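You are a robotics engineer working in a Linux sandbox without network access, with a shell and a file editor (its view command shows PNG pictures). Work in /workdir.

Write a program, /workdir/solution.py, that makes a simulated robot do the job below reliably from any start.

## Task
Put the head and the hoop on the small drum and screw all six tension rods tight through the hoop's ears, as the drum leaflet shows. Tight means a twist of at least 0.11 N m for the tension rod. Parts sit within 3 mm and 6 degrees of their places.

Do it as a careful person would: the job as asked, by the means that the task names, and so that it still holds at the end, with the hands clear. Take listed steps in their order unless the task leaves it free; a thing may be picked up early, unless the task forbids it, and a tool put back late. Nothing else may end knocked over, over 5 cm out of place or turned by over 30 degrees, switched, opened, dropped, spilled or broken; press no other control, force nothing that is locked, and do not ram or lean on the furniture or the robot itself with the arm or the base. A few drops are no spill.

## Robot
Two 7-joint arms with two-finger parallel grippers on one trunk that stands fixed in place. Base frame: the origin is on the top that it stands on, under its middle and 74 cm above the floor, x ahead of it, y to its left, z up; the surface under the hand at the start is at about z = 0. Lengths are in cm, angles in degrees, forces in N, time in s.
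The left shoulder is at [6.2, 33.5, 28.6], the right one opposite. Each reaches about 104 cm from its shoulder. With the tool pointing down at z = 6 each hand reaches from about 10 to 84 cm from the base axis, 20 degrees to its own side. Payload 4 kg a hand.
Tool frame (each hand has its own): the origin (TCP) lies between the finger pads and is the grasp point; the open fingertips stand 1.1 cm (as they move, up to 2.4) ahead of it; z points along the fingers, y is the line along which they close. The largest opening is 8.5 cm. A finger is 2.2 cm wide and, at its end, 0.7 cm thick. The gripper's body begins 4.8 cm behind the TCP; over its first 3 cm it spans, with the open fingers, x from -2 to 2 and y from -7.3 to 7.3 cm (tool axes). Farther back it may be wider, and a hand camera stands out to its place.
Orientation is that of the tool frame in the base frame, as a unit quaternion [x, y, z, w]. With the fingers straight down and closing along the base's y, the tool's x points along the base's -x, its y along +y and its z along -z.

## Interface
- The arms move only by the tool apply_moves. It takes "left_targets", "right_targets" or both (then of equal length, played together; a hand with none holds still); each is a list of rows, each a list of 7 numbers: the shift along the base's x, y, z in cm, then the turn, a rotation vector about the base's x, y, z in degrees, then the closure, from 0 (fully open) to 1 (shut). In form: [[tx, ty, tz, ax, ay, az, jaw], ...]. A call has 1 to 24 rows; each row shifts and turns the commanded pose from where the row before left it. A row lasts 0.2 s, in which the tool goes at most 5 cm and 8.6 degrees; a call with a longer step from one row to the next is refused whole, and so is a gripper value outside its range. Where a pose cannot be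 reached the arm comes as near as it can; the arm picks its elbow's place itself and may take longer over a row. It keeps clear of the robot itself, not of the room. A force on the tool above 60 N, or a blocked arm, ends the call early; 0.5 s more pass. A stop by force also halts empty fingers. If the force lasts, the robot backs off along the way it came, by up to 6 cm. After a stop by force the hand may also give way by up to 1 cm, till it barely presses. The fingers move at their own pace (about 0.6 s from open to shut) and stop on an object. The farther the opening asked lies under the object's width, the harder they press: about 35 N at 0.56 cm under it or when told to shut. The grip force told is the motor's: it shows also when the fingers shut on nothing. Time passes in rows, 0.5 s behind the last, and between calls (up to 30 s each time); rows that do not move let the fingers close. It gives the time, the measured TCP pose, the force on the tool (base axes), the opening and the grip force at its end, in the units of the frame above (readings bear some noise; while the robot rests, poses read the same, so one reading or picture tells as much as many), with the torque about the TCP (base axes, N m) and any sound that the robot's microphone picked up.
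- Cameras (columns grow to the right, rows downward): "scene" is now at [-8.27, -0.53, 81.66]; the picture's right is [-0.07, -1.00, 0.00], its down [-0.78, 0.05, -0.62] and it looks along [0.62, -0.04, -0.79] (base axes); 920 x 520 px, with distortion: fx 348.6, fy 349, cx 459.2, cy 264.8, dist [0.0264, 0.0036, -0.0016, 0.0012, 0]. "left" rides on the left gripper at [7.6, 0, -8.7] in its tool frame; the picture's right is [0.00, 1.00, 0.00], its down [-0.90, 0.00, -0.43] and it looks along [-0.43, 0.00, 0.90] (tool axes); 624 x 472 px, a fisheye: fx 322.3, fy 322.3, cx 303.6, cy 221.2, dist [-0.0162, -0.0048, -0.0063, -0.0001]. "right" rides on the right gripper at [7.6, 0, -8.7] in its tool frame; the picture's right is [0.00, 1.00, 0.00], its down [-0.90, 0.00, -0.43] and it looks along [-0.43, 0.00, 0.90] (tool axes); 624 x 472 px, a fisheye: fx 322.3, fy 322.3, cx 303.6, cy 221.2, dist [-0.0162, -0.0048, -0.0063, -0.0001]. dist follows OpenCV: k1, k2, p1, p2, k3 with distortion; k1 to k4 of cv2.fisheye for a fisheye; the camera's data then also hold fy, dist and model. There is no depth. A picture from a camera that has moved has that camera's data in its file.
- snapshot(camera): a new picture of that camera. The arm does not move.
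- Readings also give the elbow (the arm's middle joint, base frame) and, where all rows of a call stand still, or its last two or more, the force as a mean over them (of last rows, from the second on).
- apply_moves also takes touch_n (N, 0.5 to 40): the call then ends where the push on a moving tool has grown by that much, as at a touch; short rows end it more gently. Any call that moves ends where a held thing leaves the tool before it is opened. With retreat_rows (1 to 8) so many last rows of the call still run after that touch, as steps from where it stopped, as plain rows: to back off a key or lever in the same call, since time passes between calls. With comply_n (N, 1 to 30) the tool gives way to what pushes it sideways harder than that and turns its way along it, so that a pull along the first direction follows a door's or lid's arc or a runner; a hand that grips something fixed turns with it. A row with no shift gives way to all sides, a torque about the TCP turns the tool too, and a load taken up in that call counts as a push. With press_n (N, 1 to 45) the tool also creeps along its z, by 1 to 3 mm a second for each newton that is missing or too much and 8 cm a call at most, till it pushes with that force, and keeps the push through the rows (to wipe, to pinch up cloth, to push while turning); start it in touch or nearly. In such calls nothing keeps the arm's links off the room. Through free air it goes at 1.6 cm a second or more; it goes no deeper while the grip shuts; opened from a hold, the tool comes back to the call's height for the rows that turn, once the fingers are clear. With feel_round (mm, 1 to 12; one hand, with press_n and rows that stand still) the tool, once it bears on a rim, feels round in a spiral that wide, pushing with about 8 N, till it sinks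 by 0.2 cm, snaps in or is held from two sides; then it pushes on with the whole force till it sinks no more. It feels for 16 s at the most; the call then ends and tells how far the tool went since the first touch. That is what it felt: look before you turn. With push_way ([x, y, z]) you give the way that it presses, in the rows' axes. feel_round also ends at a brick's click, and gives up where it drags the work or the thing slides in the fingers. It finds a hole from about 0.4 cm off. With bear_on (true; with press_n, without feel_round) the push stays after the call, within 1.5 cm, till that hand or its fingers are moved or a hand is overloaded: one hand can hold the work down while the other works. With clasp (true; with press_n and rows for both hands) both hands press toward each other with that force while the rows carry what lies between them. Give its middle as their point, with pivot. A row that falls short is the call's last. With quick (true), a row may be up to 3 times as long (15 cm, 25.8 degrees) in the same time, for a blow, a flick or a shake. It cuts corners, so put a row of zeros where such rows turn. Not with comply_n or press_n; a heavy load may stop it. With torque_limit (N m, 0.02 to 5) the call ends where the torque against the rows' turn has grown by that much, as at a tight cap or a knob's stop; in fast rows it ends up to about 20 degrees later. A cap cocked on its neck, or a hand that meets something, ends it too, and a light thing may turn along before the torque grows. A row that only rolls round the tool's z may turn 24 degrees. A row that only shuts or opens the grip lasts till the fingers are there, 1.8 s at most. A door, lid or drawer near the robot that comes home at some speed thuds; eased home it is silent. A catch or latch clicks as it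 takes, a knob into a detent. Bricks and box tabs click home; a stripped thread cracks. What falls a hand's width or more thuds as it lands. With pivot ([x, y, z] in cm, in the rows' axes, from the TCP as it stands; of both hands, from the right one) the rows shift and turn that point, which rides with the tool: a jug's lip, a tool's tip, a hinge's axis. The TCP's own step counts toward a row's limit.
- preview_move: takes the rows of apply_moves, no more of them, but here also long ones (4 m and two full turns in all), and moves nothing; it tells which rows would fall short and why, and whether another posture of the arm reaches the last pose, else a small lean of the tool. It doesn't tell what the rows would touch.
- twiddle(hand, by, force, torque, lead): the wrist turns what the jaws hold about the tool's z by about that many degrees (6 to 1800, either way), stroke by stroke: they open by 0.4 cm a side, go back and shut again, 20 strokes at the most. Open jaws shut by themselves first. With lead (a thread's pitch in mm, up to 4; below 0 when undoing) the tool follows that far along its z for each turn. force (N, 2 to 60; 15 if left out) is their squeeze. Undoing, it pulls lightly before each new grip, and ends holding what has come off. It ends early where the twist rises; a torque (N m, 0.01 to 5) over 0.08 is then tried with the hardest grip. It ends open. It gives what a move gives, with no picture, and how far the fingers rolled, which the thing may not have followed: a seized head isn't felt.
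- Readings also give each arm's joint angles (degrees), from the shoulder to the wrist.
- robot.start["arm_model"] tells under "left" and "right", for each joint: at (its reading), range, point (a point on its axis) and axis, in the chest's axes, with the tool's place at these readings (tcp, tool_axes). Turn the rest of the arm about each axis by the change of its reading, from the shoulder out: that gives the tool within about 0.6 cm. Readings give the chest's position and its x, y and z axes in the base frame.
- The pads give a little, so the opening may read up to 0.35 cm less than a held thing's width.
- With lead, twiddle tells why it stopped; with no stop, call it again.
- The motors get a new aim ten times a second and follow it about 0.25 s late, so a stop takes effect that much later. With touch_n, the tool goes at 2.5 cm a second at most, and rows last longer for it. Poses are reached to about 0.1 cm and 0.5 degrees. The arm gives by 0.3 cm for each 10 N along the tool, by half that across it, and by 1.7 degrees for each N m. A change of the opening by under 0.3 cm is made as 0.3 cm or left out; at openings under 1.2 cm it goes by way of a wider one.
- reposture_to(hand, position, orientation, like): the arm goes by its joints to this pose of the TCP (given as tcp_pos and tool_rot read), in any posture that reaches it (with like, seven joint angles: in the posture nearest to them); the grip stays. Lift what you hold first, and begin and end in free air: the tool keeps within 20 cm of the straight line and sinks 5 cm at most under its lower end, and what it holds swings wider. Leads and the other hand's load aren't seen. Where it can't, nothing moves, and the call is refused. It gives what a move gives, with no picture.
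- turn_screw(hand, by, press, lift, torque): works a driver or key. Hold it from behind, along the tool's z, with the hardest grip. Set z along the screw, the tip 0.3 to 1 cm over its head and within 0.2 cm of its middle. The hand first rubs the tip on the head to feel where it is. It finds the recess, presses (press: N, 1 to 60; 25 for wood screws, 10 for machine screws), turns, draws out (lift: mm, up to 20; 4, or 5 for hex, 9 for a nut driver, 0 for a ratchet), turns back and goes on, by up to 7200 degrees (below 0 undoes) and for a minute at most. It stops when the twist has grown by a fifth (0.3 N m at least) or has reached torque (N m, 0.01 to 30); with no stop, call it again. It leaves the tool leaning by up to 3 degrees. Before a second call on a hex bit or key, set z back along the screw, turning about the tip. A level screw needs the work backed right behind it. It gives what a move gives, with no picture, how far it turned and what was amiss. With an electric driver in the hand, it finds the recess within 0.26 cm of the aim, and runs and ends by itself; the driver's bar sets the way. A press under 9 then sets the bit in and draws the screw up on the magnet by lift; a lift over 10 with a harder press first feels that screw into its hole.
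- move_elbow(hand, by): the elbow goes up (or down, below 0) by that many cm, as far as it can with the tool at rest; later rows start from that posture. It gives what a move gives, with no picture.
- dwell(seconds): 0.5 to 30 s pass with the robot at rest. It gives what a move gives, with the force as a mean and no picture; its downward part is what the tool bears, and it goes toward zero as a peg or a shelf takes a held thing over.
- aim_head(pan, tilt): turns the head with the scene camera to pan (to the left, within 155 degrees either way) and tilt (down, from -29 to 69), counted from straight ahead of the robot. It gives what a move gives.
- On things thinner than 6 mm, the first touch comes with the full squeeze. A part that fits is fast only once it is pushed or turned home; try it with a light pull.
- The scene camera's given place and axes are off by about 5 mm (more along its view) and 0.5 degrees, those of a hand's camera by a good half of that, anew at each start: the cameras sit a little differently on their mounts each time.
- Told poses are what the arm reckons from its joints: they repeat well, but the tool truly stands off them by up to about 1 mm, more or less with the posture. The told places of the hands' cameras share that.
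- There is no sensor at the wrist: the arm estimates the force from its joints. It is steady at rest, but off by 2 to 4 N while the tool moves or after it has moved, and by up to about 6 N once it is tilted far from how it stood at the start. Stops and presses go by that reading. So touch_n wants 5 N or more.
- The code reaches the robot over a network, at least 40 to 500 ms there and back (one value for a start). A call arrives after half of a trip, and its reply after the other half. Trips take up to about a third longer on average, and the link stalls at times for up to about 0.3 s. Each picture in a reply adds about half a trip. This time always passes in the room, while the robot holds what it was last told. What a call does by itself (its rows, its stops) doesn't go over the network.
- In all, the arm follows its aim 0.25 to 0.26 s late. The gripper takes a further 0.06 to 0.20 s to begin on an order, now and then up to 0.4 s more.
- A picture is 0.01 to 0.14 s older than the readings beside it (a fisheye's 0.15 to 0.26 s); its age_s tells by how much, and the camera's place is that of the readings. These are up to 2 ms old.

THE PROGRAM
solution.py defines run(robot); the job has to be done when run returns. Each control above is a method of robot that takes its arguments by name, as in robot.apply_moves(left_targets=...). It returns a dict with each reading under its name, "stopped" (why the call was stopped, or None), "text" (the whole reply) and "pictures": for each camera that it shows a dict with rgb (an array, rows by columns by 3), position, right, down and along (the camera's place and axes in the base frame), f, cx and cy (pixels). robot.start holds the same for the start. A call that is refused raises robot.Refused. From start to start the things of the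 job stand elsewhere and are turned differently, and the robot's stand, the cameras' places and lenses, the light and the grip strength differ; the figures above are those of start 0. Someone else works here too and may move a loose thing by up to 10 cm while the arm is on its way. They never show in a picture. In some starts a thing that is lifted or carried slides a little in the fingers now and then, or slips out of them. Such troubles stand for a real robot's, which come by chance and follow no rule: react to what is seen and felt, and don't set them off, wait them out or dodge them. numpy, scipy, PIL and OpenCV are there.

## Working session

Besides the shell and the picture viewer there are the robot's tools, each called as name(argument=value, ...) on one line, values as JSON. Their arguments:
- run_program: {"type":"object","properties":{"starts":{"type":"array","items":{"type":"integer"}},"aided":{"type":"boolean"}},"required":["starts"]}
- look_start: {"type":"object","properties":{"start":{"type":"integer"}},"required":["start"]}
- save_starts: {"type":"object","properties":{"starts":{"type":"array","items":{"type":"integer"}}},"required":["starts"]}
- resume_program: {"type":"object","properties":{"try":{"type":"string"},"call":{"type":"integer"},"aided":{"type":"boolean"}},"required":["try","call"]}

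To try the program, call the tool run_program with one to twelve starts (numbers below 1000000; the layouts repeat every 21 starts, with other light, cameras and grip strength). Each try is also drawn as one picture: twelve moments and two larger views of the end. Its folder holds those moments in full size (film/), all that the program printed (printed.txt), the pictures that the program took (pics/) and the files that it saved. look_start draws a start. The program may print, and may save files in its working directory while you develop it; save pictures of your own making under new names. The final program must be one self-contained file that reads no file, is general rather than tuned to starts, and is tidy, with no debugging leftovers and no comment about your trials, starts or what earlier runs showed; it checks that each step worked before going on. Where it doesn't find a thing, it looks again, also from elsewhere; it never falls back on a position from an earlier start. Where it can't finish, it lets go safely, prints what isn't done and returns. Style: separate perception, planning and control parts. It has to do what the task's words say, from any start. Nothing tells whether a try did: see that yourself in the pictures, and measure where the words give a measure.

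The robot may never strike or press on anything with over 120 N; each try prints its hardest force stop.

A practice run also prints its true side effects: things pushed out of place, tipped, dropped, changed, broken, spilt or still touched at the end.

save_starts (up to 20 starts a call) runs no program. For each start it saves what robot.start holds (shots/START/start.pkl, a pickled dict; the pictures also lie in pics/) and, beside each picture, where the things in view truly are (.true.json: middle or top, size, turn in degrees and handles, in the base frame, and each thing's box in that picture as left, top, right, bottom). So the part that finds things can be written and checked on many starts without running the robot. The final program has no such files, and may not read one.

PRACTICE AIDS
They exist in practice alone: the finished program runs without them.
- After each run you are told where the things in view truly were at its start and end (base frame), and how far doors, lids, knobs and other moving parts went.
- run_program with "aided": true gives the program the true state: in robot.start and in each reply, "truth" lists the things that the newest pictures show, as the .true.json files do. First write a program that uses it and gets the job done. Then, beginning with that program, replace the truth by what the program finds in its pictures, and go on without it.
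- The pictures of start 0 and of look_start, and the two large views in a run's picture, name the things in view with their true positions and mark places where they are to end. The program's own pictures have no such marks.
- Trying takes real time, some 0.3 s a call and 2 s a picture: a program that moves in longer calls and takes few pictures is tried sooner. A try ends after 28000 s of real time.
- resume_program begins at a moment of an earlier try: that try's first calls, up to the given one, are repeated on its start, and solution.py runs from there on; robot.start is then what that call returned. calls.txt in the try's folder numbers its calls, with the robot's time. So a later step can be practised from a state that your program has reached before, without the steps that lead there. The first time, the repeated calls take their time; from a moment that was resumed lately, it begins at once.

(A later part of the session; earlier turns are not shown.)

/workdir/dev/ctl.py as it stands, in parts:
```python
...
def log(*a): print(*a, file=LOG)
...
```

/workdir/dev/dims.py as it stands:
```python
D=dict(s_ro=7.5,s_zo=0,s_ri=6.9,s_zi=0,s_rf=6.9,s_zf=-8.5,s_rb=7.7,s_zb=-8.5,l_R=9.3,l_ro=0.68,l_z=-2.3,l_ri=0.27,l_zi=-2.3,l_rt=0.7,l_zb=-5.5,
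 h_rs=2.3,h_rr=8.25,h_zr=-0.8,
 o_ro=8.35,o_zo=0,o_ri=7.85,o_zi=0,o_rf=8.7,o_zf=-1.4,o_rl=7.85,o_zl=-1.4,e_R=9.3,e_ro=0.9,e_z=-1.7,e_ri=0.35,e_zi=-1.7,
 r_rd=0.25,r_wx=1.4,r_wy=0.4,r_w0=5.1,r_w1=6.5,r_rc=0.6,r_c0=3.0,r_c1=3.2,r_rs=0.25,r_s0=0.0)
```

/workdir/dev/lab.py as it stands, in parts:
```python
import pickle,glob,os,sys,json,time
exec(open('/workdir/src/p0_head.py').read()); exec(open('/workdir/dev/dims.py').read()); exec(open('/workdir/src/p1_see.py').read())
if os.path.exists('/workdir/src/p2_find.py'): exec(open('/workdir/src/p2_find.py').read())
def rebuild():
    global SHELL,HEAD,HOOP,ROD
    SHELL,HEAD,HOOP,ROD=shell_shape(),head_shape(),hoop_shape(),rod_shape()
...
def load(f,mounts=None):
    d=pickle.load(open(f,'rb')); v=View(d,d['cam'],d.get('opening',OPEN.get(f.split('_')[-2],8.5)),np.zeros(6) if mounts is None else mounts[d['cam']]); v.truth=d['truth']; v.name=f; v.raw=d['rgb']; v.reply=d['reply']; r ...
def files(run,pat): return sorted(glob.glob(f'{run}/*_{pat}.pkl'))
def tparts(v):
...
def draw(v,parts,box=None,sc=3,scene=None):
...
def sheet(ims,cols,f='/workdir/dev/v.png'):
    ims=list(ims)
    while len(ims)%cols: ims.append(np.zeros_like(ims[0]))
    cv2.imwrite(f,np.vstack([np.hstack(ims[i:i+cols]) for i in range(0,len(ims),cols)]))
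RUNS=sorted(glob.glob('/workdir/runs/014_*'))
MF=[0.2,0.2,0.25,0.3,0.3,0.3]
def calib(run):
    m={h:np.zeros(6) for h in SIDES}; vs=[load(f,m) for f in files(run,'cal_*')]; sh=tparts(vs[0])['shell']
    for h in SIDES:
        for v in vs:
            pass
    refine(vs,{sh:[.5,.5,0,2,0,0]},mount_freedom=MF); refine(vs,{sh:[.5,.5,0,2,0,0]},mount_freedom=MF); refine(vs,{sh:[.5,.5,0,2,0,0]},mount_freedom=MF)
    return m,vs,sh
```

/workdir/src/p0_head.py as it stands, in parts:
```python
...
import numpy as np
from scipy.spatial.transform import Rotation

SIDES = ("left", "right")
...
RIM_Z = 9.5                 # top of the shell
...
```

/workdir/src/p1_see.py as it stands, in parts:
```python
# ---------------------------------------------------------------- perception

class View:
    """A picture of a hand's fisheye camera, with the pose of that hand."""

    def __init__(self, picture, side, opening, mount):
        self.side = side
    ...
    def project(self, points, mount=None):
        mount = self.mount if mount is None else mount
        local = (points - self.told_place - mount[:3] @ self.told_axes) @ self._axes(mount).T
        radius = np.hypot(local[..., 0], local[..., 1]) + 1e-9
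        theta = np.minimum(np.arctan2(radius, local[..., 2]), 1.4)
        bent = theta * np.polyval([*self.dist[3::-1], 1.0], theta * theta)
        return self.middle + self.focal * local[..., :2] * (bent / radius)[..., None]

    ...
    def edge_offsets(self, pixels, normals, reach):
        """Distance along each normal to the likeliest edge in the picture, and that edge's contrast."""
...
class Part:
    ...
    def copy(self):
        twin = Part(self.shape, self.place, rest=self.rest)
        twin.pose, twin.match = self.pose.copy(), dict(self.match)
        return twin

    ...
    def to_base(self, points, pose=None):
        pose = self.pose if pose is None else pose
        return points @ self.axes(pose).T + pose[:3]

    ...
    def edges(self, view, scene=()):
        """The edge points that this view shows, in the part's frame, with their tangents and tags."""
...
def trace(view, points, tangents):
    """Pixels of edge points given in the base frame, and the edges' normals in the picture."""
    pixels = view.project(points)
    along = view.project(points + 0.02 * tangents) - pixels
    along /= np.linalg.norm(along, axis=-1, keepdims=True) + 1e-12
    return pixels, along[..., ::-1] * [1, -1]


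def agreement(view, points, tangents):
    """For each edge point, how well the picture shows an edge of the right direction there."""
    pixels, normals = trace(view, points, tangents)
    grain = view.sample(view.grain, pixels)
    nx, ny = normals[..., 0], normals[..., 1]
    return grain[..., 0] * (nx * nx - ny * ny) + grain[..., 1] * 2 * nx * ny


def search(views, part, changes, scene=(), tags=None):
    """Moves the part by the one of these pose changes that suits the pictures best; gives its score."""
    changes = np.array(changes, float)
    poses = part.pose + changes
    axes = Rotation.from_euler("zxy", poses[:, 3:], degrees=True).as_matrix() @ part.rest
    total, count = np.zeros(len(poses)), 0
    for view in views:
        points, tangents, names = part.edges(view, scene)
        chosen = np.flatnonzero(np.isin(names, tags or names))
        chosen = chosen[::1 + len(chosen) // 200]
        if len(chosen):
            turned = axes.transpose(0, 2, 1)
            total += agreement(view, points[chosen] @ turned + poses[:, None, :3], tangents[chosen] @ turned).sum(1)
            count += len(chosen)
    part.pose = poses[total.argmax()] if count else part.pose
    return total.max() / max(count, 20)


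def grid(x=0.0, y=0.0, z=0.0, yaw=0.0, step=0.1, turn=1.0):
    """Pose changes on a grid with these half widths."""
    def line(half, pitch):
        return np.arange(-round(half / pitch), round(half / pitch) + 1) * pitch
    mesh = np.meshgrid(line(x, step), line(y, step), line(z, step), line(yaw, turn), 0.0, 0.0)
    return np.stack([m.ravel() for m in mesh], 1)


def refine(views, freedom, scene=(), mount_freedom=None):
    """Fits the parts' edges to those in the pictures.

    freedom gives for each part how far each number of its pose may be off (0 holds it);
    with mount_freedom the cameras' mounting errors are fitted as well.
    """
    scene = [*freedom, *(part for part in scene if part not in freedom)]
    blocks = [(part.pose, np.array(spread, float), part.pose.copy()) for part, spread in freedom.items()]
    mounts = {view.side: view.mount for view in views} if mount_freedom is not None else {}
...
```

View /workdir/dev/v.png

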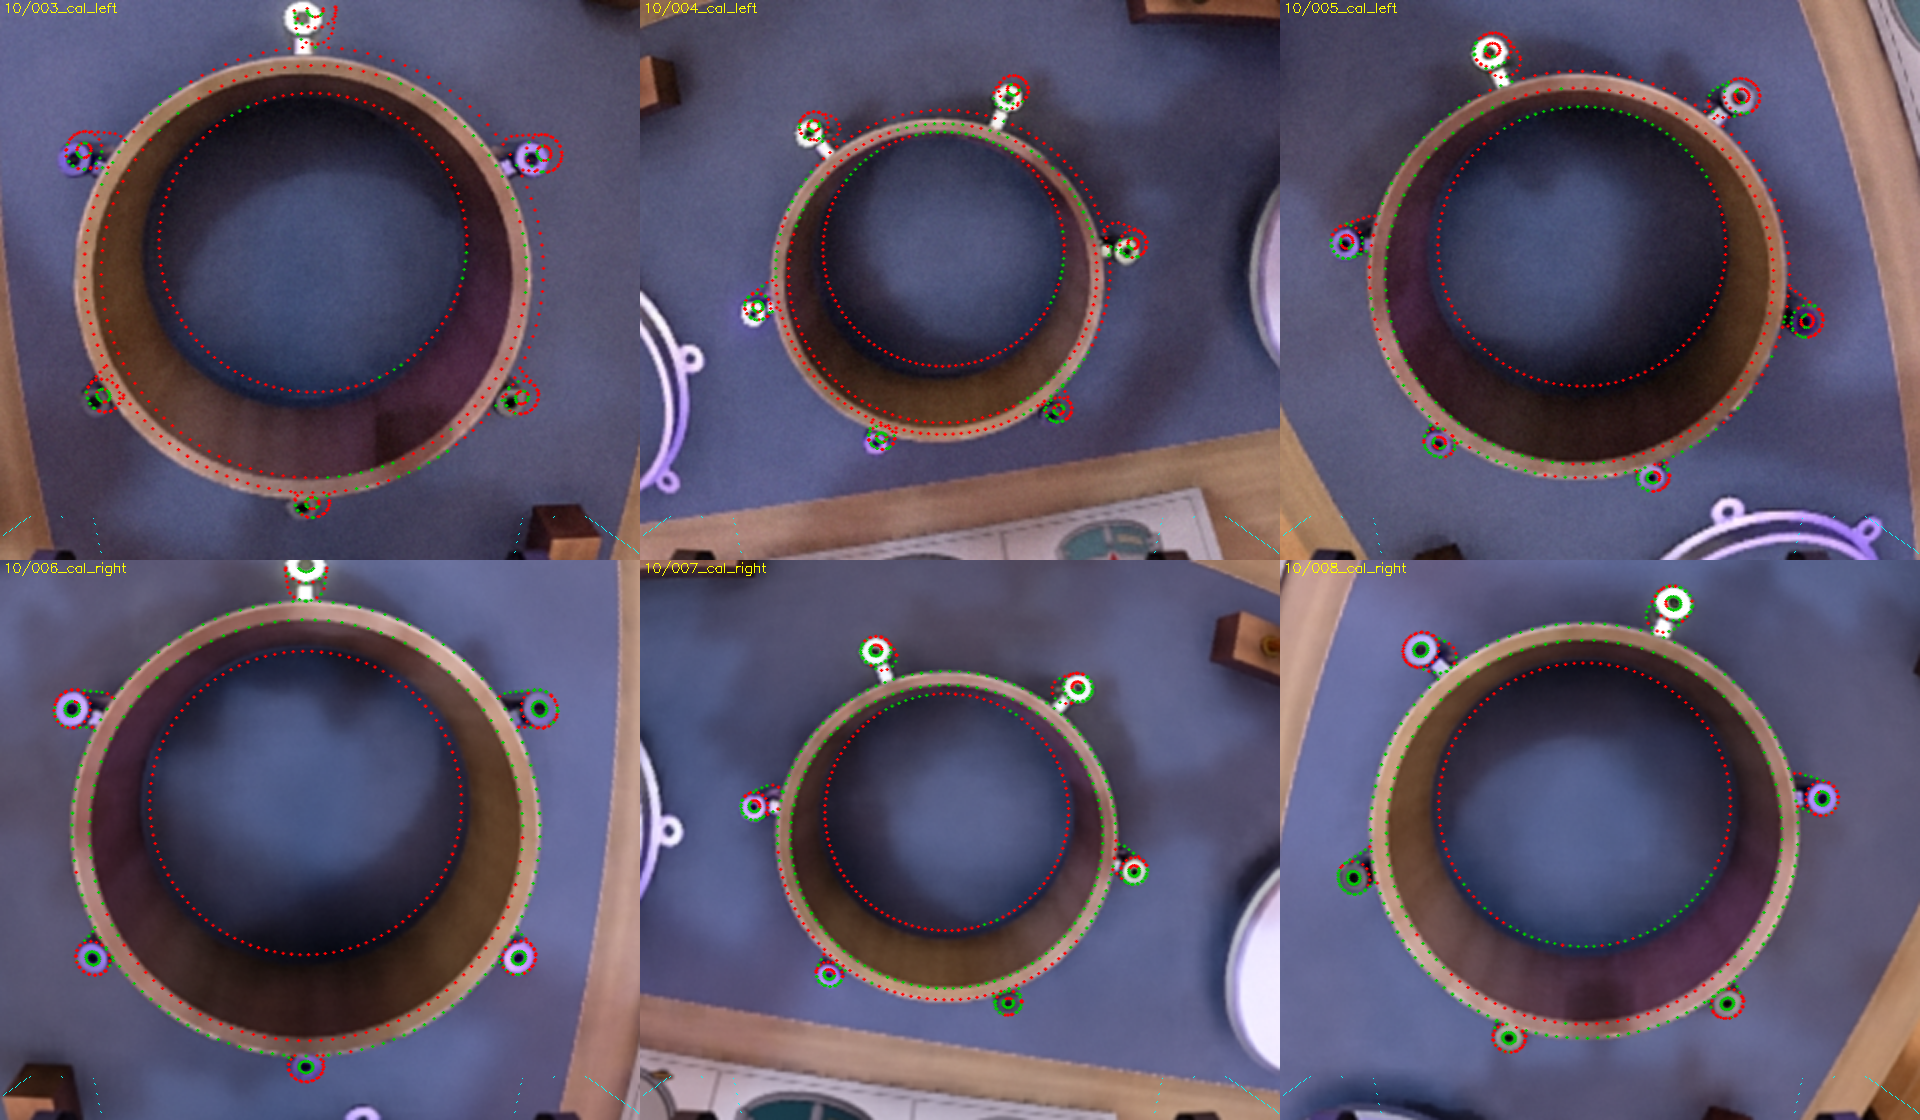

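```bash
cd /workdir; python3 - <<'E'
s=open('src/p1_see.py').read()
i=s.index('def refine(')
s=s[:i]+'''def refine(view, part, freedom, scene=(), reaches=(2.5, 2.0, 1.5, 1.2, 1.0, 1.0)):
    """Fits the part's edges to the picture's; freedom says how far each number of its pose may be off."""
    spread, first = np.array(freedom, float), part.pose.copy()
    nudges = np.diag([0.01, 0.01, 0.01, 0.05, 0.05, 0.05])
    part.match = {}
    for stage, reach in enumerate(reaches):
        if stage % 3 == 0:
            points, tangents, tags = part.edges(view, scene)
        if not len(points):
            return part
        pixels, normals = trace(view, part.to_base(points), tangents @ part.axes().T)
        offsets, contrast = view.edge_offsets(pixels, normals, reach)
        slopes = np.zeros((len(points), 6))
        for k in np.flatnonzero(spread):
            moved = view.project(part.to_base(points, part.pose + nudges[k]))
            slopes[:, k] = ((moved - pixels) * normals).sum(1) / nudges[k, k] * spread[k]
        weights = np.clip(contrast / 25, 0, 1) / (1 + (offsets / (0.6 * reach)) ** 2) ** 2
        drift = (part.pose - first) / np.maximum(spread, 1e-9)
        normal = np.eye(6) + slopes.T @ (slopes * weights[:, None])
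        part.pose += np.linalg.solve(normal, slopes.T @ (offsets * weights) - drift) * spread
    hit = (np.abs(offsets) < 0.9) & (contrast > 8)
    part.match = {tag: (int((tags == tag).sum()), int(hit[tags == tag].sum())) for tag in set(tags)}
    return part


def calibrate(sightings):
    """Finds the cameras' mounting errors from fits of one resting part, and gives that part's true pose.

    Each sighting is a view and the part as it was fitted in that view alone.
    """
    part = sightings[0][1].copy()
    marks = part.shape.points[np.isin(part.shape.tags, ("rim", "bore"))][::6]
    seen = [view.project(fit.to_base(marks)) for view, fit in sightings]
    mounts = {view.side: view.mount for view, _ in sightings}

    def misfit(numbers):
        trial = dict(zip(mounts, numbers[3:].reshape(-1, 6)))
        in_base = part.to_base(marks, np.array([*numbers[:2], RIM_Z, numbers[2], 0, 0]))
        pixels = [view.project(in_base, trial[view.side]) - was for (view, _), was in zip(sightings, seen)]
        return np.concatenate([np.ravel(pixels) / MARK_SCATTER, *(m / MOUNT_SCATTER for m in trial.values())])

    numbers = least_squares(misfit, [*part.pose[[0, 1, 3]], *np.zeros(6 * len(mounts))], diff_step=None).x
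    for mount, found in zip(mounts.values(), numbers[3:].reshape(-1, 6)):
        mount[:] = found
    part.pose = np.array([*numbers[:2], RIM_Z, numbers[2], 0, 0])
    return part
'''
s=s.replace('''def search(views, part, changes, scene=(), tags=None):
    """Moves the part by the one of these pose changes that suits the pictures best; gives its score."""
    changes = np.array(changes, float)
    poses = part.pose + changes
    axes = Rotation.from_euler("zxy", poses[:, 3:], degrees=True).as_matrix() @ part.rest
    total, count = np.zeros(len(poses)), 0
    for view in views:
        points, tangents, names = part.edges(view, scene)
        chosen = np.flatnonzero(np.isin(names, tags or names))
        chosen = chosen[::1 + len(chosen) // 200]
        if len(chosen):
            turned = axes.transpose(0, 2, 1)
            total += agreement(view, points[chosen] @ turned + poses[:, None, :3], tangents[chosen] @ turned).sum(1)
            count += len(chosen)
    part.pose = poses[total.argmax()] if count else part.pose
    return total.max() / max(count, 20)
''','''def search(view, part, changes, scene=(), tags=None):
    """Moves the part by the one of these pose changes that suits the picture best; gives its score."""
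    points, tangents, names = part.edges(view, scene)
    chosen = np.flatnonzero(np.isin(names, tags or names))
    chosen = chosen[::1 + len(chosen) // 200]
    if not len(chosen):
        return 0.0
    poses = part.pose + changes
    turned = (Rotation.from_euler("zxy", poses[:, 3:], degrees=True).as_matrix() @ part.rest).transpose(0, 2, 1)
    total = agreement(view, points[chosen] @ turned + poses[:, None, :3], tangents[chosen] @ turned).sum(1)
    part.pose = poses[total.argmax()]
    return total.max() / max(len(chosen), 20)
''')
s=s.replace('''# ---------------------------------------------------------------- perception
''','''# ---------------------------------------------------------------- perception

MOUNT_SCATTER = np.array([0.2, 0.2, 0.25, 0.3, 0.3, 0.3])
MARK_SCATTER = 2.0

''')
open('src/p1_see.py','w').write(s)
s=open('src/p0_head.py').read()
s=s.replace('from scipy.spatial','from scipy.optimize import least_squares\nfrom scipy.spatial')
open('src/p0_head.py','w').write(s)
s=open('dev/lab.py').read()
i=s.index('def calib(')
s=s[:i]+'''def calib(run):
    m={h:np.zeros(6) for h in SIDES}; vs=[load(f,m) for f in files(run,'cal_*')]; S=[]
    for v in vs:
        sh=tparts(v)['shell']; search(v,sh,grid(1,1,step=0.1),tags=['rim','rim_in','bore','lug']); search(v,sh,grid(.2,.2,.6,step=0.1),tags=['rim','rim_in','bore','lug'])
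        refine(v,sh,[.5,.5,.5,1,.5,.5]); S.append((v,sh))
    sh=calibrate(S)
    return m,S,sh
'''
open('dev/lab.py','w').write(s)
E
cat > dev/t1.py <<'E'
exec(open('/workdir/dev/lab.py').read())
for run in RUNS:
    t=time.time()
    m,S,sh=calib(run); tr=tparts(S[0][0])['shell']
    res=[]
    for v,f in S:
        p=refine(v,sh.copy(),[.5,.5,.5,1,0,0]); res.append((p.pose-sh.pose)[:3])
    print(run[-7:],round(time.time()-t,1),m['left'],m['right'],(sh.pose-tr.pose)[[0,1,3]],'res',np.abs(res).max(0),round(min(f.found() for v,f in S),2))
    if run==RUNS[0]: sheet([draw(v,[f],(150,0,470,280),2) for v,f in S],3)
E
python3 dev/t1.py
```

```text
start10 0.9 [ 0.31 -0.1  -0.21 -0.19 -0.15 -0.04] [ 0.12 -0.12  0.4   0.11  0.07  0.05] [ 0.02 -0.02  0.03] res [0.1  0.04 0.11] 0.55
start11 0.7 [ 0.04  0.11 -0.18 -0.26 -0.29 -0.23] [ 0.19  0.17 -0.36 -0.27  0.28  0.23] [0.01 0.02 0.04] res [0.04 0.16 0.13] 0.6
start12 0.9 [ 0.06 -0.27  0.54  0.74 -0.51 -0.15] [-0.13  0.1   0.25 -0.2  -0.63 -0.09] [ 0.08 -0.02  0.13] res [0.13 0.06 0.08] 0.5
start13 1.0 [ 0.2   0.11 -0.21 -0.13  0.24  0.11] [-0.01 -0.35  0.52  0.58  0.47  0.17] [0.07 0.13 0.02] res [0.14 0.06 0.18] 0.46
start14 1.0 [-0.   -0.01 -0.08  0.26 -0.26  0.02] [-0.28  0.13 -0.09  0.48 -0.53 -0.15] [-0.03 -0.01  0.14] res [0.05 0.12 0.1 ] 0.55
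start15 1.0 [ 0.09 -0.02  0.76  0.4  -0.01 -0.05] [-0.15 -0.12 -0.16  0.01 -0.5  -0.03] [-0.01  0.03  0.01] res [0.05 0.08 0.09] 0.57
start17 1.0 [-0.35  0.45  0.56 -0.16  0.09 -0.17] [ 0.36 -0.32  0.45  0.35  0.16  0.26] [ 0.    0.03 -0.16] res [0.11 0.08 0.08] 0.52
_start3 0.9 [ 0.13 -0.11 -0.25  0.38  0.14 -0.06] [-0.35  0.02  0.74  0.33 -0.42 -0.05] [-0.03  0.1   0.15] res [0.09 0.1  0.08] 0.51
_start5 0.7 [-0.1   0.14  0.11 -0.33 -0.26 -0.09] [-0.13 -0.18  0.11 -0.08  0.48  0.15] [0.06 0.04 0.01] res [0.07 0.08 0.14] 0.56
_start7 0.7 [ 0.23  0.13 -0.08  0.26 -0.01 -0.08] [-0.37 -0.09 -0.51  0.44 -0.05  0.04] [ 0.04 -0.01 -0.  ] res [0.06 0.04 0.09] 0.47
_start8 1.0 [ 0.17  0.11 -0.06  0.4   0.35  0.18] [-0.14 -0.47  0.12  0.38 -0.41 -0.15] [ 0.01  0.04 -0.03] res [0.05 0.15 0.11] 0.53
_start9 1.0 [-0.09  0.52 -0.14 -0.43 -0.49 -0.05] [ 0.24  0.25  0.82 -0.12  0.23  0.01] [ 0.04  0.02 -0.09] res [0.07 0.11 0.17] 0.55
```

```bash
cd /workdir; cat > dev/t2.py <<'E'
exec(open('/workdir/dev/lab.py').read())
import re
for mix in (0,0.5,1):
  allres=[];errs=[]
  for run in RUNS:
    m,S,sh=calib(run); tr=tparts(S[0][0])['shell']
    L=[np.array(eval(re.search(r'pos (\[.*?\])',l).group(1))) for l in open(run+'/log.txt') if ' cal ' in l]
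    for h in m: m[h][:]=0
    for (v,f),p in zip(S,L):
        d=mix*(p-v.tcp); v.told_place+=d; f.pose[:3]+=d
    sh=calibrate(S); errs.append((sh.pose-tr.pose)[[0,1,3]])
    for v,f in S:
        p=refine(v,sh.copy(),[.5,.5,.5,1,0,0]); allres.append((p.pose-sh.pose)[:4])
  print(mix,np.std(allres,0).round(3).tolist(),np.sqrt(np.mean(np.square(errs),0)).round(3).tolist())
E
python3 dev/t2.py
```

```text
0 [0.06, 0.069, 0.066, 0.111] [0.04, 0.052, 0.09]
0.5 [0.039, 0.049, 0.056, 0.108] [0.038, 0.048, 0.084]
1 [0.032, 0.041, 0.057, 0.111] [0.038, 0.046, 0.08]
```

```bash
cd /workdir; cat >> dev/lab.py <<'E'
import re
def allmounts():
    f='/workdir/dev/mounts.pkl'
    if os.path.exists(f): return pickle.load(open(f,'rb'))
    M={}
    for run in RUNS:
        m,S,sh=calib(run)
        L=[np.array(eval(re.search(r'pos (\[.*?\])',l).group(1))) for l in open(run+'/log.txt') if ' cal ' in l]
        for h in m: m[h][:]=0
        for (v,fit),p in zip(S,L):
            d=p-v.tcp; v.told_place+=d; fit.pose[:3]+=d
        calibrate(S); M[run]=m
    pickle.dump(M,open(f,'wb')); return M
def fitdims(items,maker,keys,prior=(.08,.08,.08,.3,.2,.2),reach=1.5,rounds=4):
    """items: (view, part, scene). Gauss-Newton on circle dims with per-view pose offsets."""
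    anchors=[p.pose.copy() for v,p,s in items]
    for it in range(rounds):
        base=maker(); N=np.eye(len(keys))*1.0; b=np.zeros(len(keys)); var={}
        for k in keys:
            D[k]+=1e-4; sh=maker(); D[k]-=1e-4
            if len(sh.points)!=len(base.points): D[k]-=1e-4; sh=maker(); D[k]+=1e-4; var[k]=-(sh.points-base.points)/1e-4
            else: var[k]=(sh.points-base.points)/1e-4
        lookup={tuple(p.round(6)):i for i,p in enumerate(base.points)}; keep=[]; stat={}
        for (v,p,scene),a in zip(items,anchors):
            p.shape=base; P,T,tags=p.edges(v,scene); idx=np.array([lookup.get(tuple(q.round(6)),-1) for q in P]); ok=idx>=0
            P,T,tags,idx=P[ok],T[ok],tags[ok],idx[ok]
            if len(P)<10: keep.append(None); continue
            px,n=trace(v,p.to_base(P),T@p.axes().T); off,c=v.edge_offsets(px,n,reach); w=np.clip(c/25,0,1)/(1+(off/(0.6*reach))**2)**2
            Jp=np.stack([((v.project(p.to_base(P,p.pose+0.01*np.eye(6)[k]))-px)*n).sum(1)/0.01*prior[k] for k in range(6)],1)
            Jd=np.stack([((v.project(p.to_base(P+0.01*var[k][idx]))-px)*n).sum(1)/0.01 for k in keys],1)
            w=w*0.3
            A=np.eye(6)+Jp.T@(Jp*w[:,None]); B=Jp.T@(Jd*w[:,None]); g=Jp.T@(off*w)-(p.pose-a)/np.maximum(prior,1e-9)
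            N+=Jd.T@(Jd*w[:,None])-B.T@np.linalg.solve(A,B); b+=Jd.T@(off*w)-B.T@np.linalg.solve(A,g); keep.append((A,B,g))
            for t in set(tags): stat.setdefault(t,[]).append(np.c_[off,c][tags==t])
        d=np.linalg.solve(N,b)
        for k,x in zip(keys,d): D[k]+=x
        for (v,p,s),kk in zip(items,keep):
            if kk: p.pose+=np.linalg.solve(kk[0],kk[2]-kk[1]@d)*prior
        print({k:round(D[k],3) for k in keys})
    for t,s in stat.items():
        s=np.vstack(s); print(' ',t,len(s),'found',np.mean((abs(s[:,0])<.9)&(s[:,1]>8)).round(2),'mad',np.median(abs(s[:,0])).round(2),'contrast',np.median(s[:,1]).round())
    print(' pose offsets mean',np.mean([p.pose-a for (v,p,s),a in zip(items,anchors)],0),'std',np.std([p.pose-a for (v,p,s),a in zip(items,anchors)],0))
    rebuild()
E
cat > dev/t3.py <<'E'
exec(open('/workdir/dev/lab.py').read())
D.update(s_rf=7.1,l_ro=0.6); rebuild()
M=allmounts(); items=[]
for run in RUNS:
    for f in files(run,'cal_*')+files(run,'park_*'):
        v=load(f,M[run]); items.append((v,tparts(v)['shell'],()))
fitdims(items,shell_shape,['s_ro','s_zo','s_ri','s_zi','s_rf','s_zf','s_rb','s_zb','l_ro','l_z','l_ri','l_zi'],rounds=8)
sheet([draw(v,[p],(150,0,470,280),3) for v,p,s in items[:3]+items[8:9]],2)
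E
python3 dev/t3.py
```

```text
{'s_ro': np.float64(7.507), 's_zo': np.float64(-0.009), 's_ri': np.float64(6.94), 's_zi': np.float64(-0.211), 's_rf': np.float64(7.1), 's_zf': np.float64(-8.5), 's_rb': np.float64(7.703), 's_zb': np.float64(-8.485), 'l_ro': np.float64(0.597), 'l_z': np.float64(-2.319), 'l_ri': np.float64(0.247), 'l_zi': np.float64(-2.305)}
{'s_ro': np.float64(7.518), 's_zo': np.float64(-0.012), 's_ri': np.float64(6.968), 's_zi': np.float64(-0.352), 's_rf': np.float64(7.1), 's_zf': np.float64(-8.5), 's_rb': np.float64(7.697), 's_zb': np.float64(-8.517), 'l_ro': np.float64(0.596), 'l_z': np.float64(-2.32), 'l_ri': np.float64(0.233), 'l_zi': np.float64(-2.301)}
{'s_ro': np.float64(7.525), 's_zo': np.float64(-0.011), 's_ri': np.float64(6.977), 's_zi': np.float64(-0.393), 's_rf': np.float64(7.1), 's_zf': np.float64(-8.5), 's_rb': np.float64(7.688), 's_zb': np.float64(-8.595), 'l_ro': np.float64(0.596), 'l_z': np.float64(-2.315), 'l_ri': np.float64(0.23), 'l_zi': np.float64(-2.298)}
{'s_ro': np.float64(7.528), 's_zo': np.float64(-0.009), 's_ri': np.float64(6.979), 's_zi': np.float64(-0.4), 's_rf': np.float64(7.1), 's_zf': np.float64(-8.5), 's_rb': np.float64(7.681), 's_zb': np.float64(-8.681), 'l_ro': np.float64(0.597), 'l_z': np.float64(-2.311), 'l_ri': np.float64(0.229), 'l_zi': np.float64(-2.295)}
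{'s_ro': np.float64(7.529), 's_zo': np.float64(-0.007), 's_ri': np.float64(6.98), 's_zi': np.float64(-0.399), 's_rf': np.float64(7.1), 's_zf': np.float64(-8.5), 's_rb': np.float64(7.678), 's_zb': np.float64(-8.726), 'l_ro': np.float64(0.597), 'l_z': np.float64(-2.307), 'l_ri': np.float64(0.229), 'l_zi': np.float64(-2.292)}
{'s_ro': np.float64(7.529), 's_zo': np.float64(-0.006), 's_ri': np.float64(6.98), 's_zi': np.float64(-0.398), 's_rf': np.float64(7.1), 's_zf': np.float64(-8.5), 's_rb': np.float64(7.679), 's_zb': np.float64(-8.744), 'l_ro': np.float64(0.596), 'l_z': np.float64(-2.306), 'l_ri': np.float64(0.23), 'l_zi': np.float64(-2.29)}
{'s_ro': np.float64(7.53), 's_zo': np.float64(-0.006), 's_ri': np.float64(6.98), 's_zi': np.float64(-0.398), 's_rf': np.float64(7.1), 's_zf': np.float64(-8.5), 's_rb': np.float64(7.678), 's_zb': np.float64(-8.749), 'l_ro': np.float64(0.596), 'l_z': np.float64(-2.305), 'l_ri': np.float64(0.23), 'l_zi': np.float64(-2.29)}
{'s_ro': np.float64(7.53), 's_zo': np.float64(-0.007), 's_ri': np.float64(6.98), 's_zi': np.float64(-0.399), 's_rf': np.float64(7.1), 's_zf': np.float64(-8.5), 's_rb': np.float64(7.678), 's_zb': np.float64(-8.756), 'l_ro': np.float64(0.596), 'l_z': np.float64(-2.305), 'l_ri': np.float64(0.23), 'l_zi': np.float64(-2.291)}
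  rim 11520 found 0.97 mad 0.15 contrast 51.0
  bore 9290 found 0.98 mad 0.19 contrast 85.0
  lug 9260 found 0.91 mad 0.26 contrast 59.0
  rim_in 9545 found 0.98 mad 0.12 contrast 58.0
  foot 775 found 0.7 mad 0.4 contrast 21.0
 pose offsets mean [ 0.03  0.03  0.   -0.01 -0.   -0.01] std [0.08 0.09 0.05 0.13 0.06 0.04]
```

View /workdir/dev/v.png

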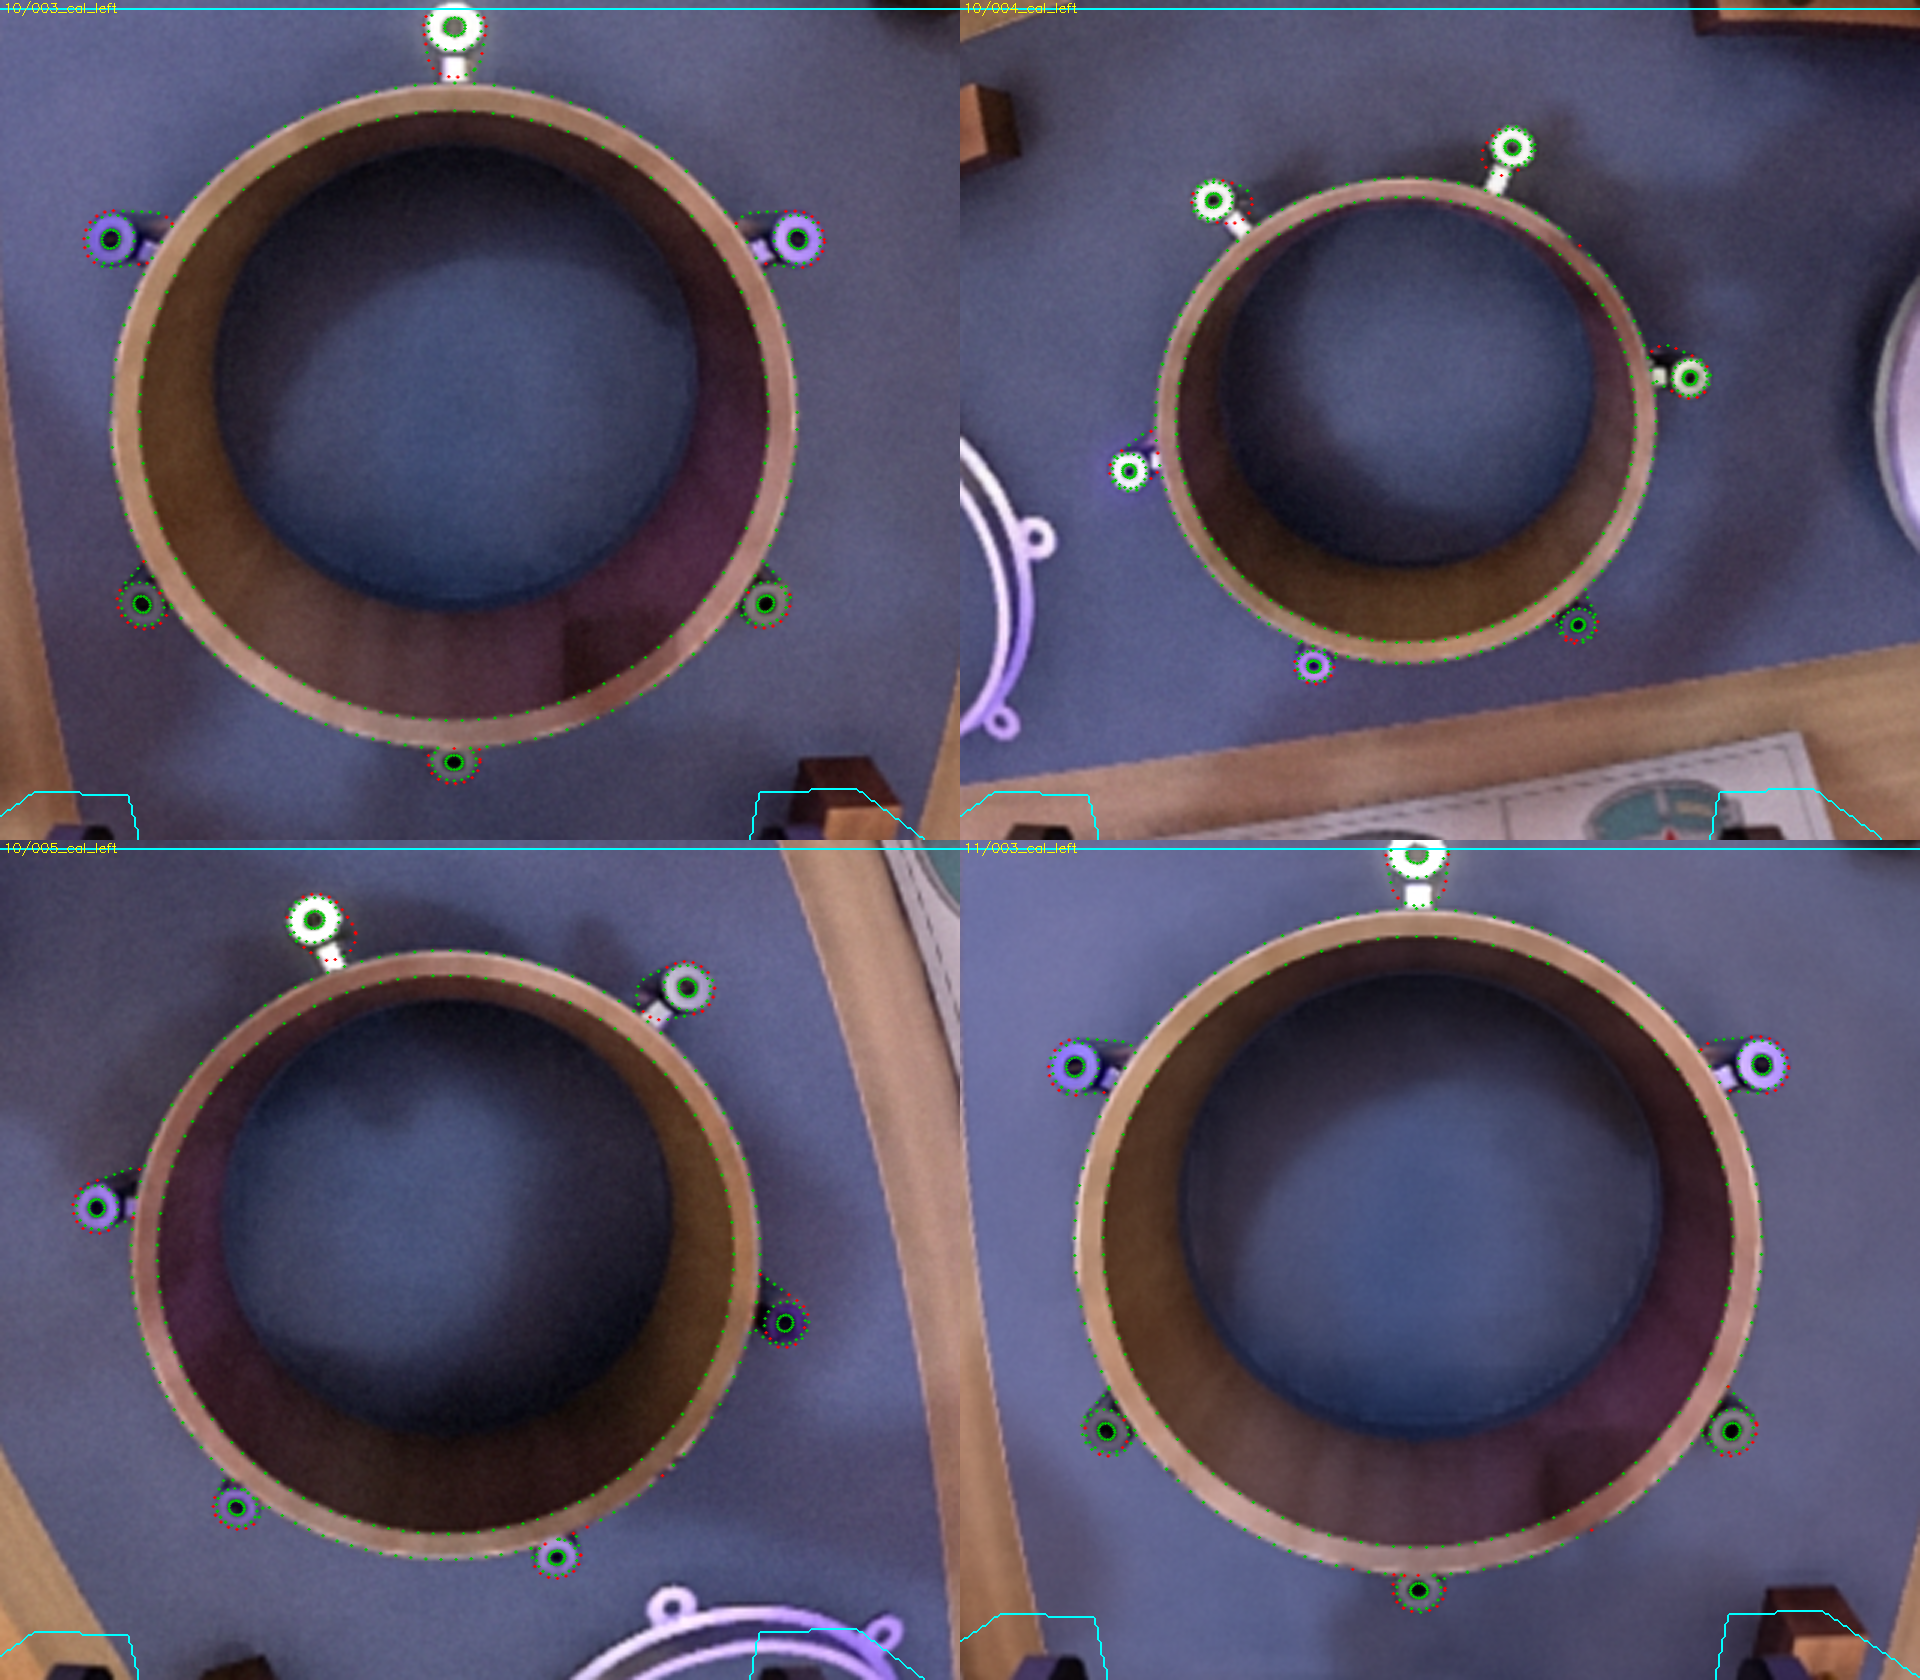

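```bash
cd /workdir; cat >> dev/dims.py <<'E'

D.update(s_ro=7.53,s_zo=0,s_ri=6.98,s_zi=-0.4,s_rf=6.98,l_ro=0.6,l_rt=0.6,l_ri=0.23,s_rb=7.53)
E
rm dev/mounts.pkl
sed -i 's/print({k:round(D\[k\],3) for k in keys})/if it>=rounds-2: print({k:round(float(D[k]),3) for k in keys})/' dev/lab.py
cat > dev/t3.py <<'E'
exec(open('/workdir/dev/lab.py').read())
M=allmounts(); items=[]
print(np.std([m[h] for m in M.values() for h in SIDES],0),np.mean([m[h] for m in M.values() for h in SIDES],0))
for run in RUNS:
    for f in files(run,'cal_*')+files(run,'park_*'):
        v=load(f,M[run]); items.append((v,tparts(v)['shell'],()))
fitdims(items,shell_shape,['s_ro','s_zo','s_ri','s_zi','l_ro','l_z','l_ri','l_zi'],rounds=5)
items=[]
for run in RUNS:
    for f in files(run,'hooplook_*')+files(run,'hoopcheck_*')+files(run,'park_left'):
        v=load(f,M[run]); items.append((v,tparts(v)['hoop'],()))
fitdims(items,hoop_shape,['o_ro','o_zo','o_ri','o_zi','o_rf','o_zf','o_rl','o_zl','e_ro','e_z','e_ri','e_zi'],rounds=8)
sheet([draw(v,[p],(150,0,470,280),3) for v,p,s in items[:2]+items[6:8]],2)
E
python3 dev/t3.py
```

```text
[0.15 0.18 0.38 0.21 0.25 0.15] [-0.03 -0.04  0.12  0.08 -0.17 -0.04]
{'s_ro': 7.532, 's_zo': -0.016, 's_ri': 6.982, 's_zi': -0.407, 'l_ro': 0.597, 'l_z': -2.312, 'l_ri': 0.229, 'l_zi': -2.294}
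{'s_ro': 7.533, 's_zo': -0.015, 's_ri': 6.983, 's_zi': -0.406, 'l_ro': 0.597, 'l_z': -2.31, 'l_ri': 0.229, 'l_zi': -2.292}
  rim 11520 found 0.97 mad 0.16 contrast 51.0
  bore 9294 found 0.97 mad 0.2 contrast 85.0
  floor 9105 found 0.38 mad 0.46 contrast 8.0
  lug 9244 found 0.9 mad 0.27 contrast 59.0
  rim_in 9545 found 0.98 mad 0.13 contrast 58.0
  foot 924 found 0.76 mad 0.49 contrast 28.0
 pose offsets mean [ 0.03  0.03  0.01 -0.01 -0.   -0.01] std [0.08 0.09 0.05 0.13 0.08 0.06]
{'o_ro': 8.344, 'o_zo': -0.062, 'o_ri': 7.809, 'o_zi': -0.004, 'o_rf': 8.73, 'o_zf': -1.934, 'o_rl': 7.765, 'o_zl': -1.406, 'e_ro': 0.919, 'e_z': -1.825, 'e_ri': 0.327, 'e_zi': -1.789}
{'o_ro': 8.344, 'o_zo': -0.061, 'o_ri': 7.809, 'o_zi': -0.004, 'o_rf': 8.731, 'o_zf': -1.936, 'o_rl': 7.758, 'o_zl': -1.397, 'e_ro': 0.919, 'e_z': -1.826, 'e_ri': 0.327, 'e_zi': -1.789}
  flange 1207 found 1.0 mad 0.14 contrast 101.0
  eye 3299 found 1.0 mad 0.2 contrast 99.0
  top 5020 found 0.83 mad 0.18 contrast 82.0
  ear 2361 found 1.0 mad 0.14 contrast 89.0
  low_in 4221 found 0.34 mad 0.66 contrast 8.0
  top_in 4683 found 1.0 mad 0.13 contrast 97.0
 pose offsets mean [-0.    0.02  0.   -0.04  0.02  0.01] std [0.08 0.1  0.04 0.17 0.04 0.05]
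```

View /workdir/dev/v.png

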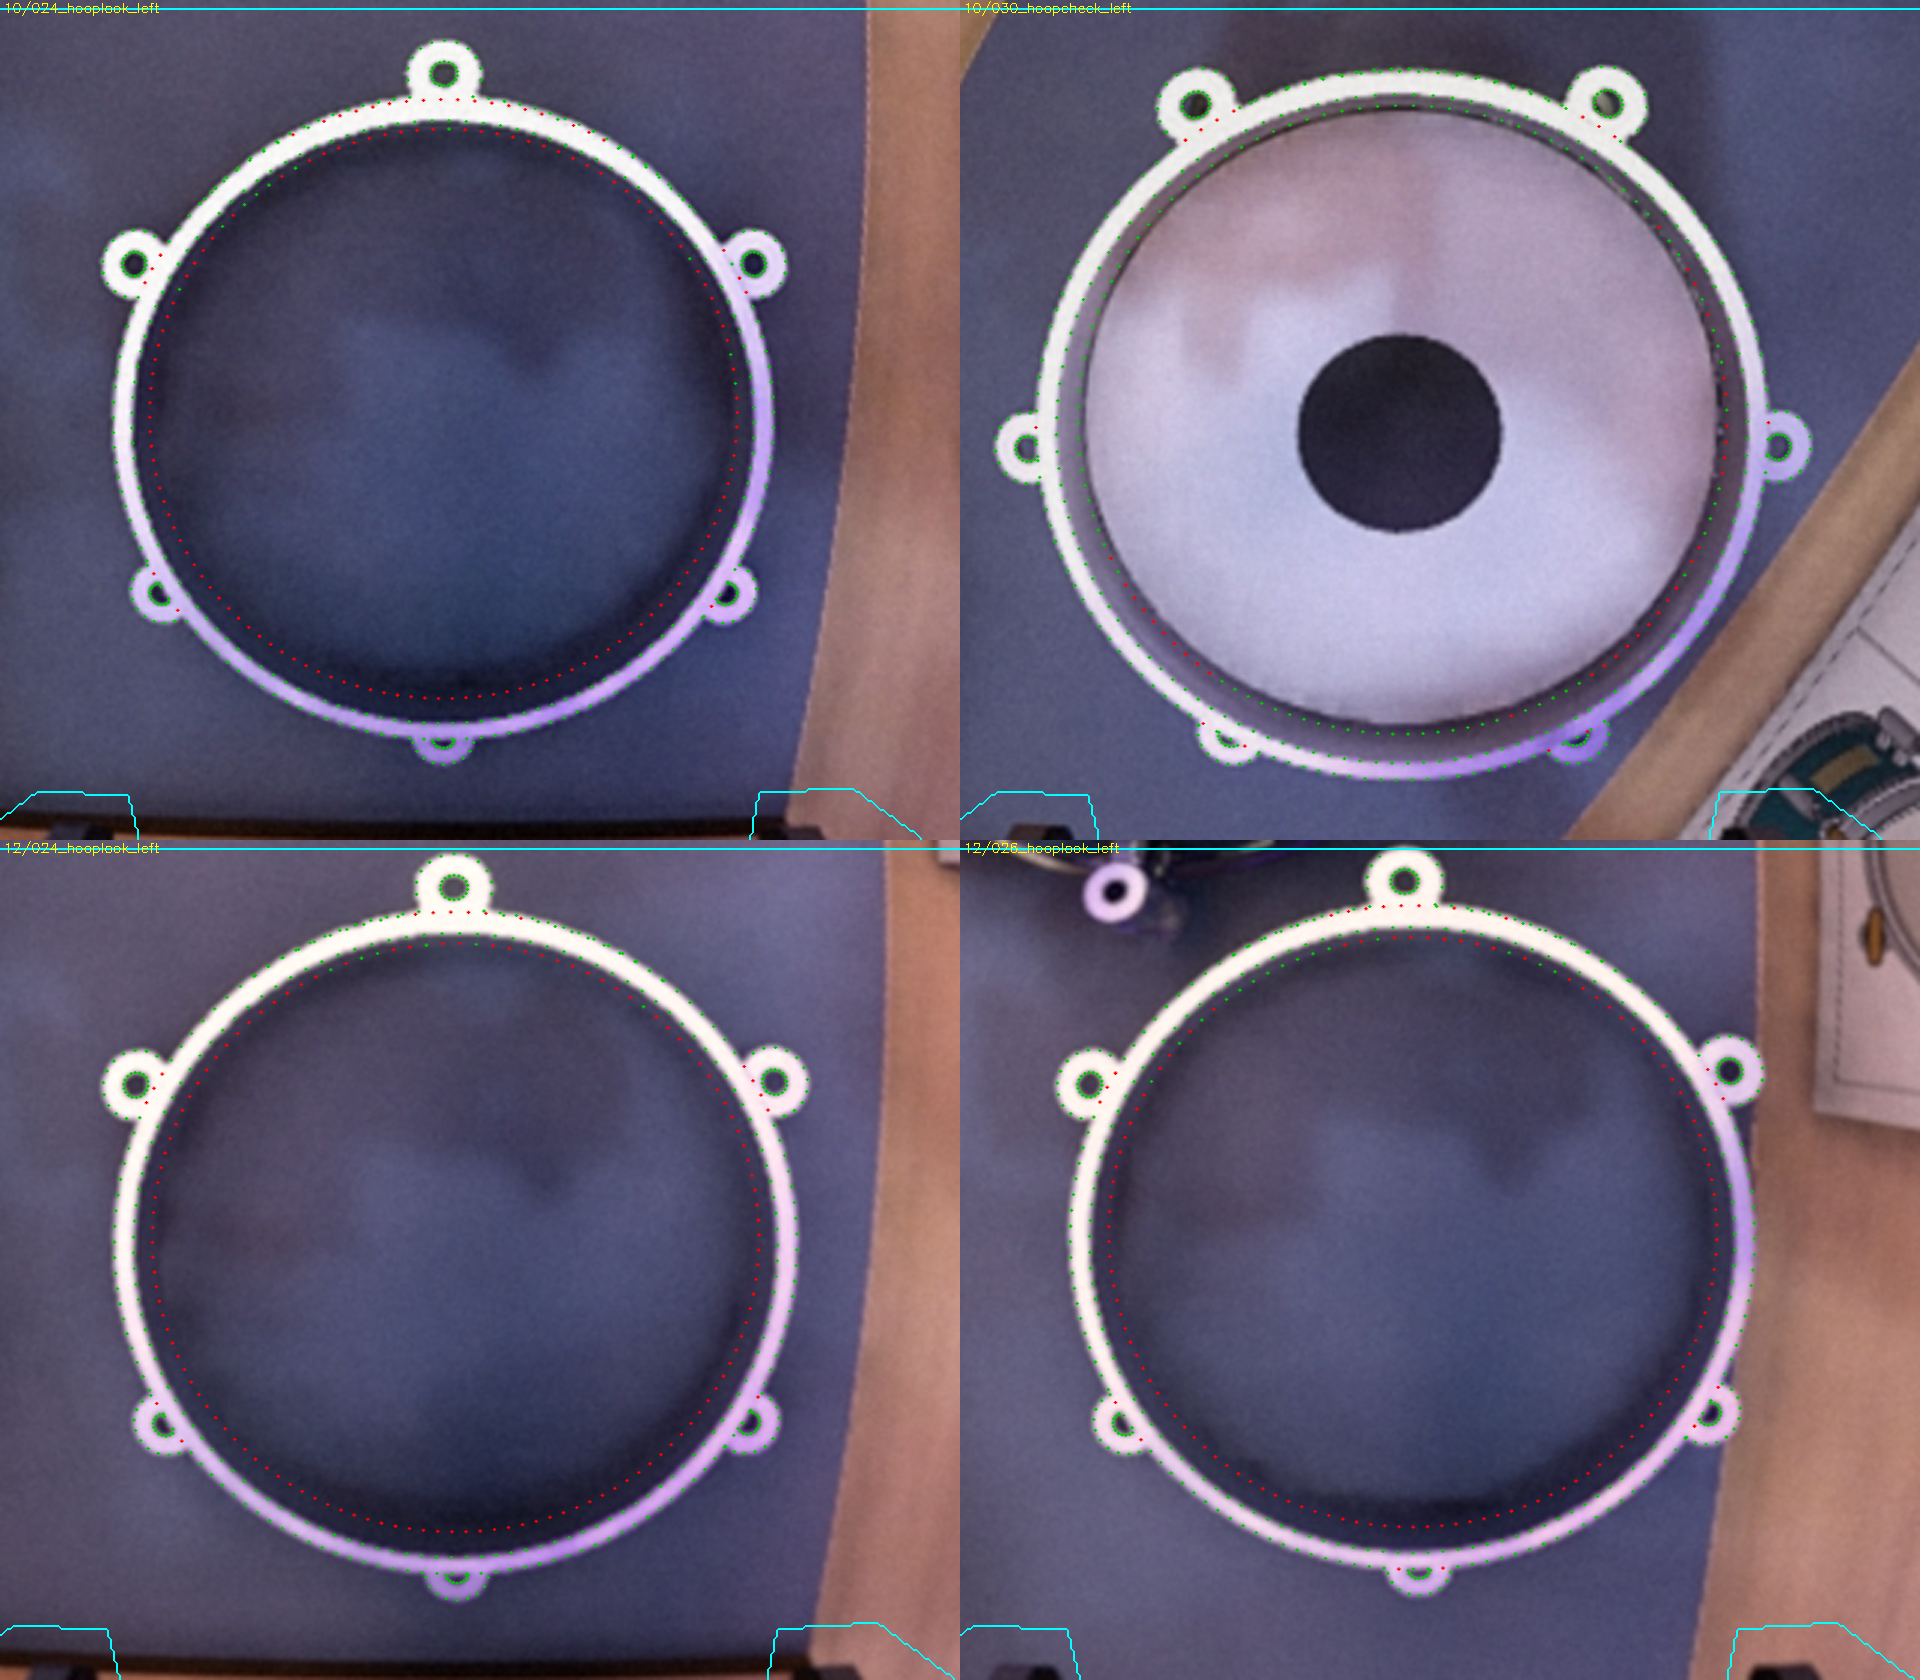

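```bash
cd /workdir; cat >> dev/dims.py <<'E'
D.update(o_ro=8.34,o_zo=-0.05,o_ri=7.81,o_zi=0,o_rf=8.72,o_zf=-1.85,o_rl=7.81,o_zl=-1.9,e_ro=0.92,e_z=-1.8,e_ri=0.33,e_zi=-1.8)
E
sed -i '/shape.circle("low_in"/d;/shape.circle("floor"/d' src/p1_see.py
cat > dev/t3.py <<'E'
exec(open('/workdir/dev/lab.py').read())
M=allmounts(); items=[]
for run in RUNS:
    for f in files(run,'headcheck_*')+files(run,'park_right')+files(run,'headup_*')+files(run,'headoff_*'):
        v=load(f,M[run]); items.append((v,tparts(v)['head'],()))
fitdims(items,head_shape,['h_rs','h_rr','h_zr'],rounds=8)
sheet([draw(v,[p]+([tparts(v)['shell']] if 'shell' in tparts(v) else []),(100,0,500,300),2) for v,p,s in items[:6]+items[6:12]],3)
E
python3 dev/t3.py
```

```text
{'h_rs': 2.376, 'h_rr': 8.263, 'h_zr': -0.699}
{'h_rs': 2.376, 'h_rr': 8.263, 'h_zr': -0.698}
  spot 2736 found 0.96 mad 0.19 contrast 105.0
  ring 7823 found 0.93 mad 0.14 contrast 81.0
 pose offsets mean [ 0.03  0.02 -0.    0.    0.01  0.  ] std [0.09 0.1  0.05 0.   0.02 0.05]
```

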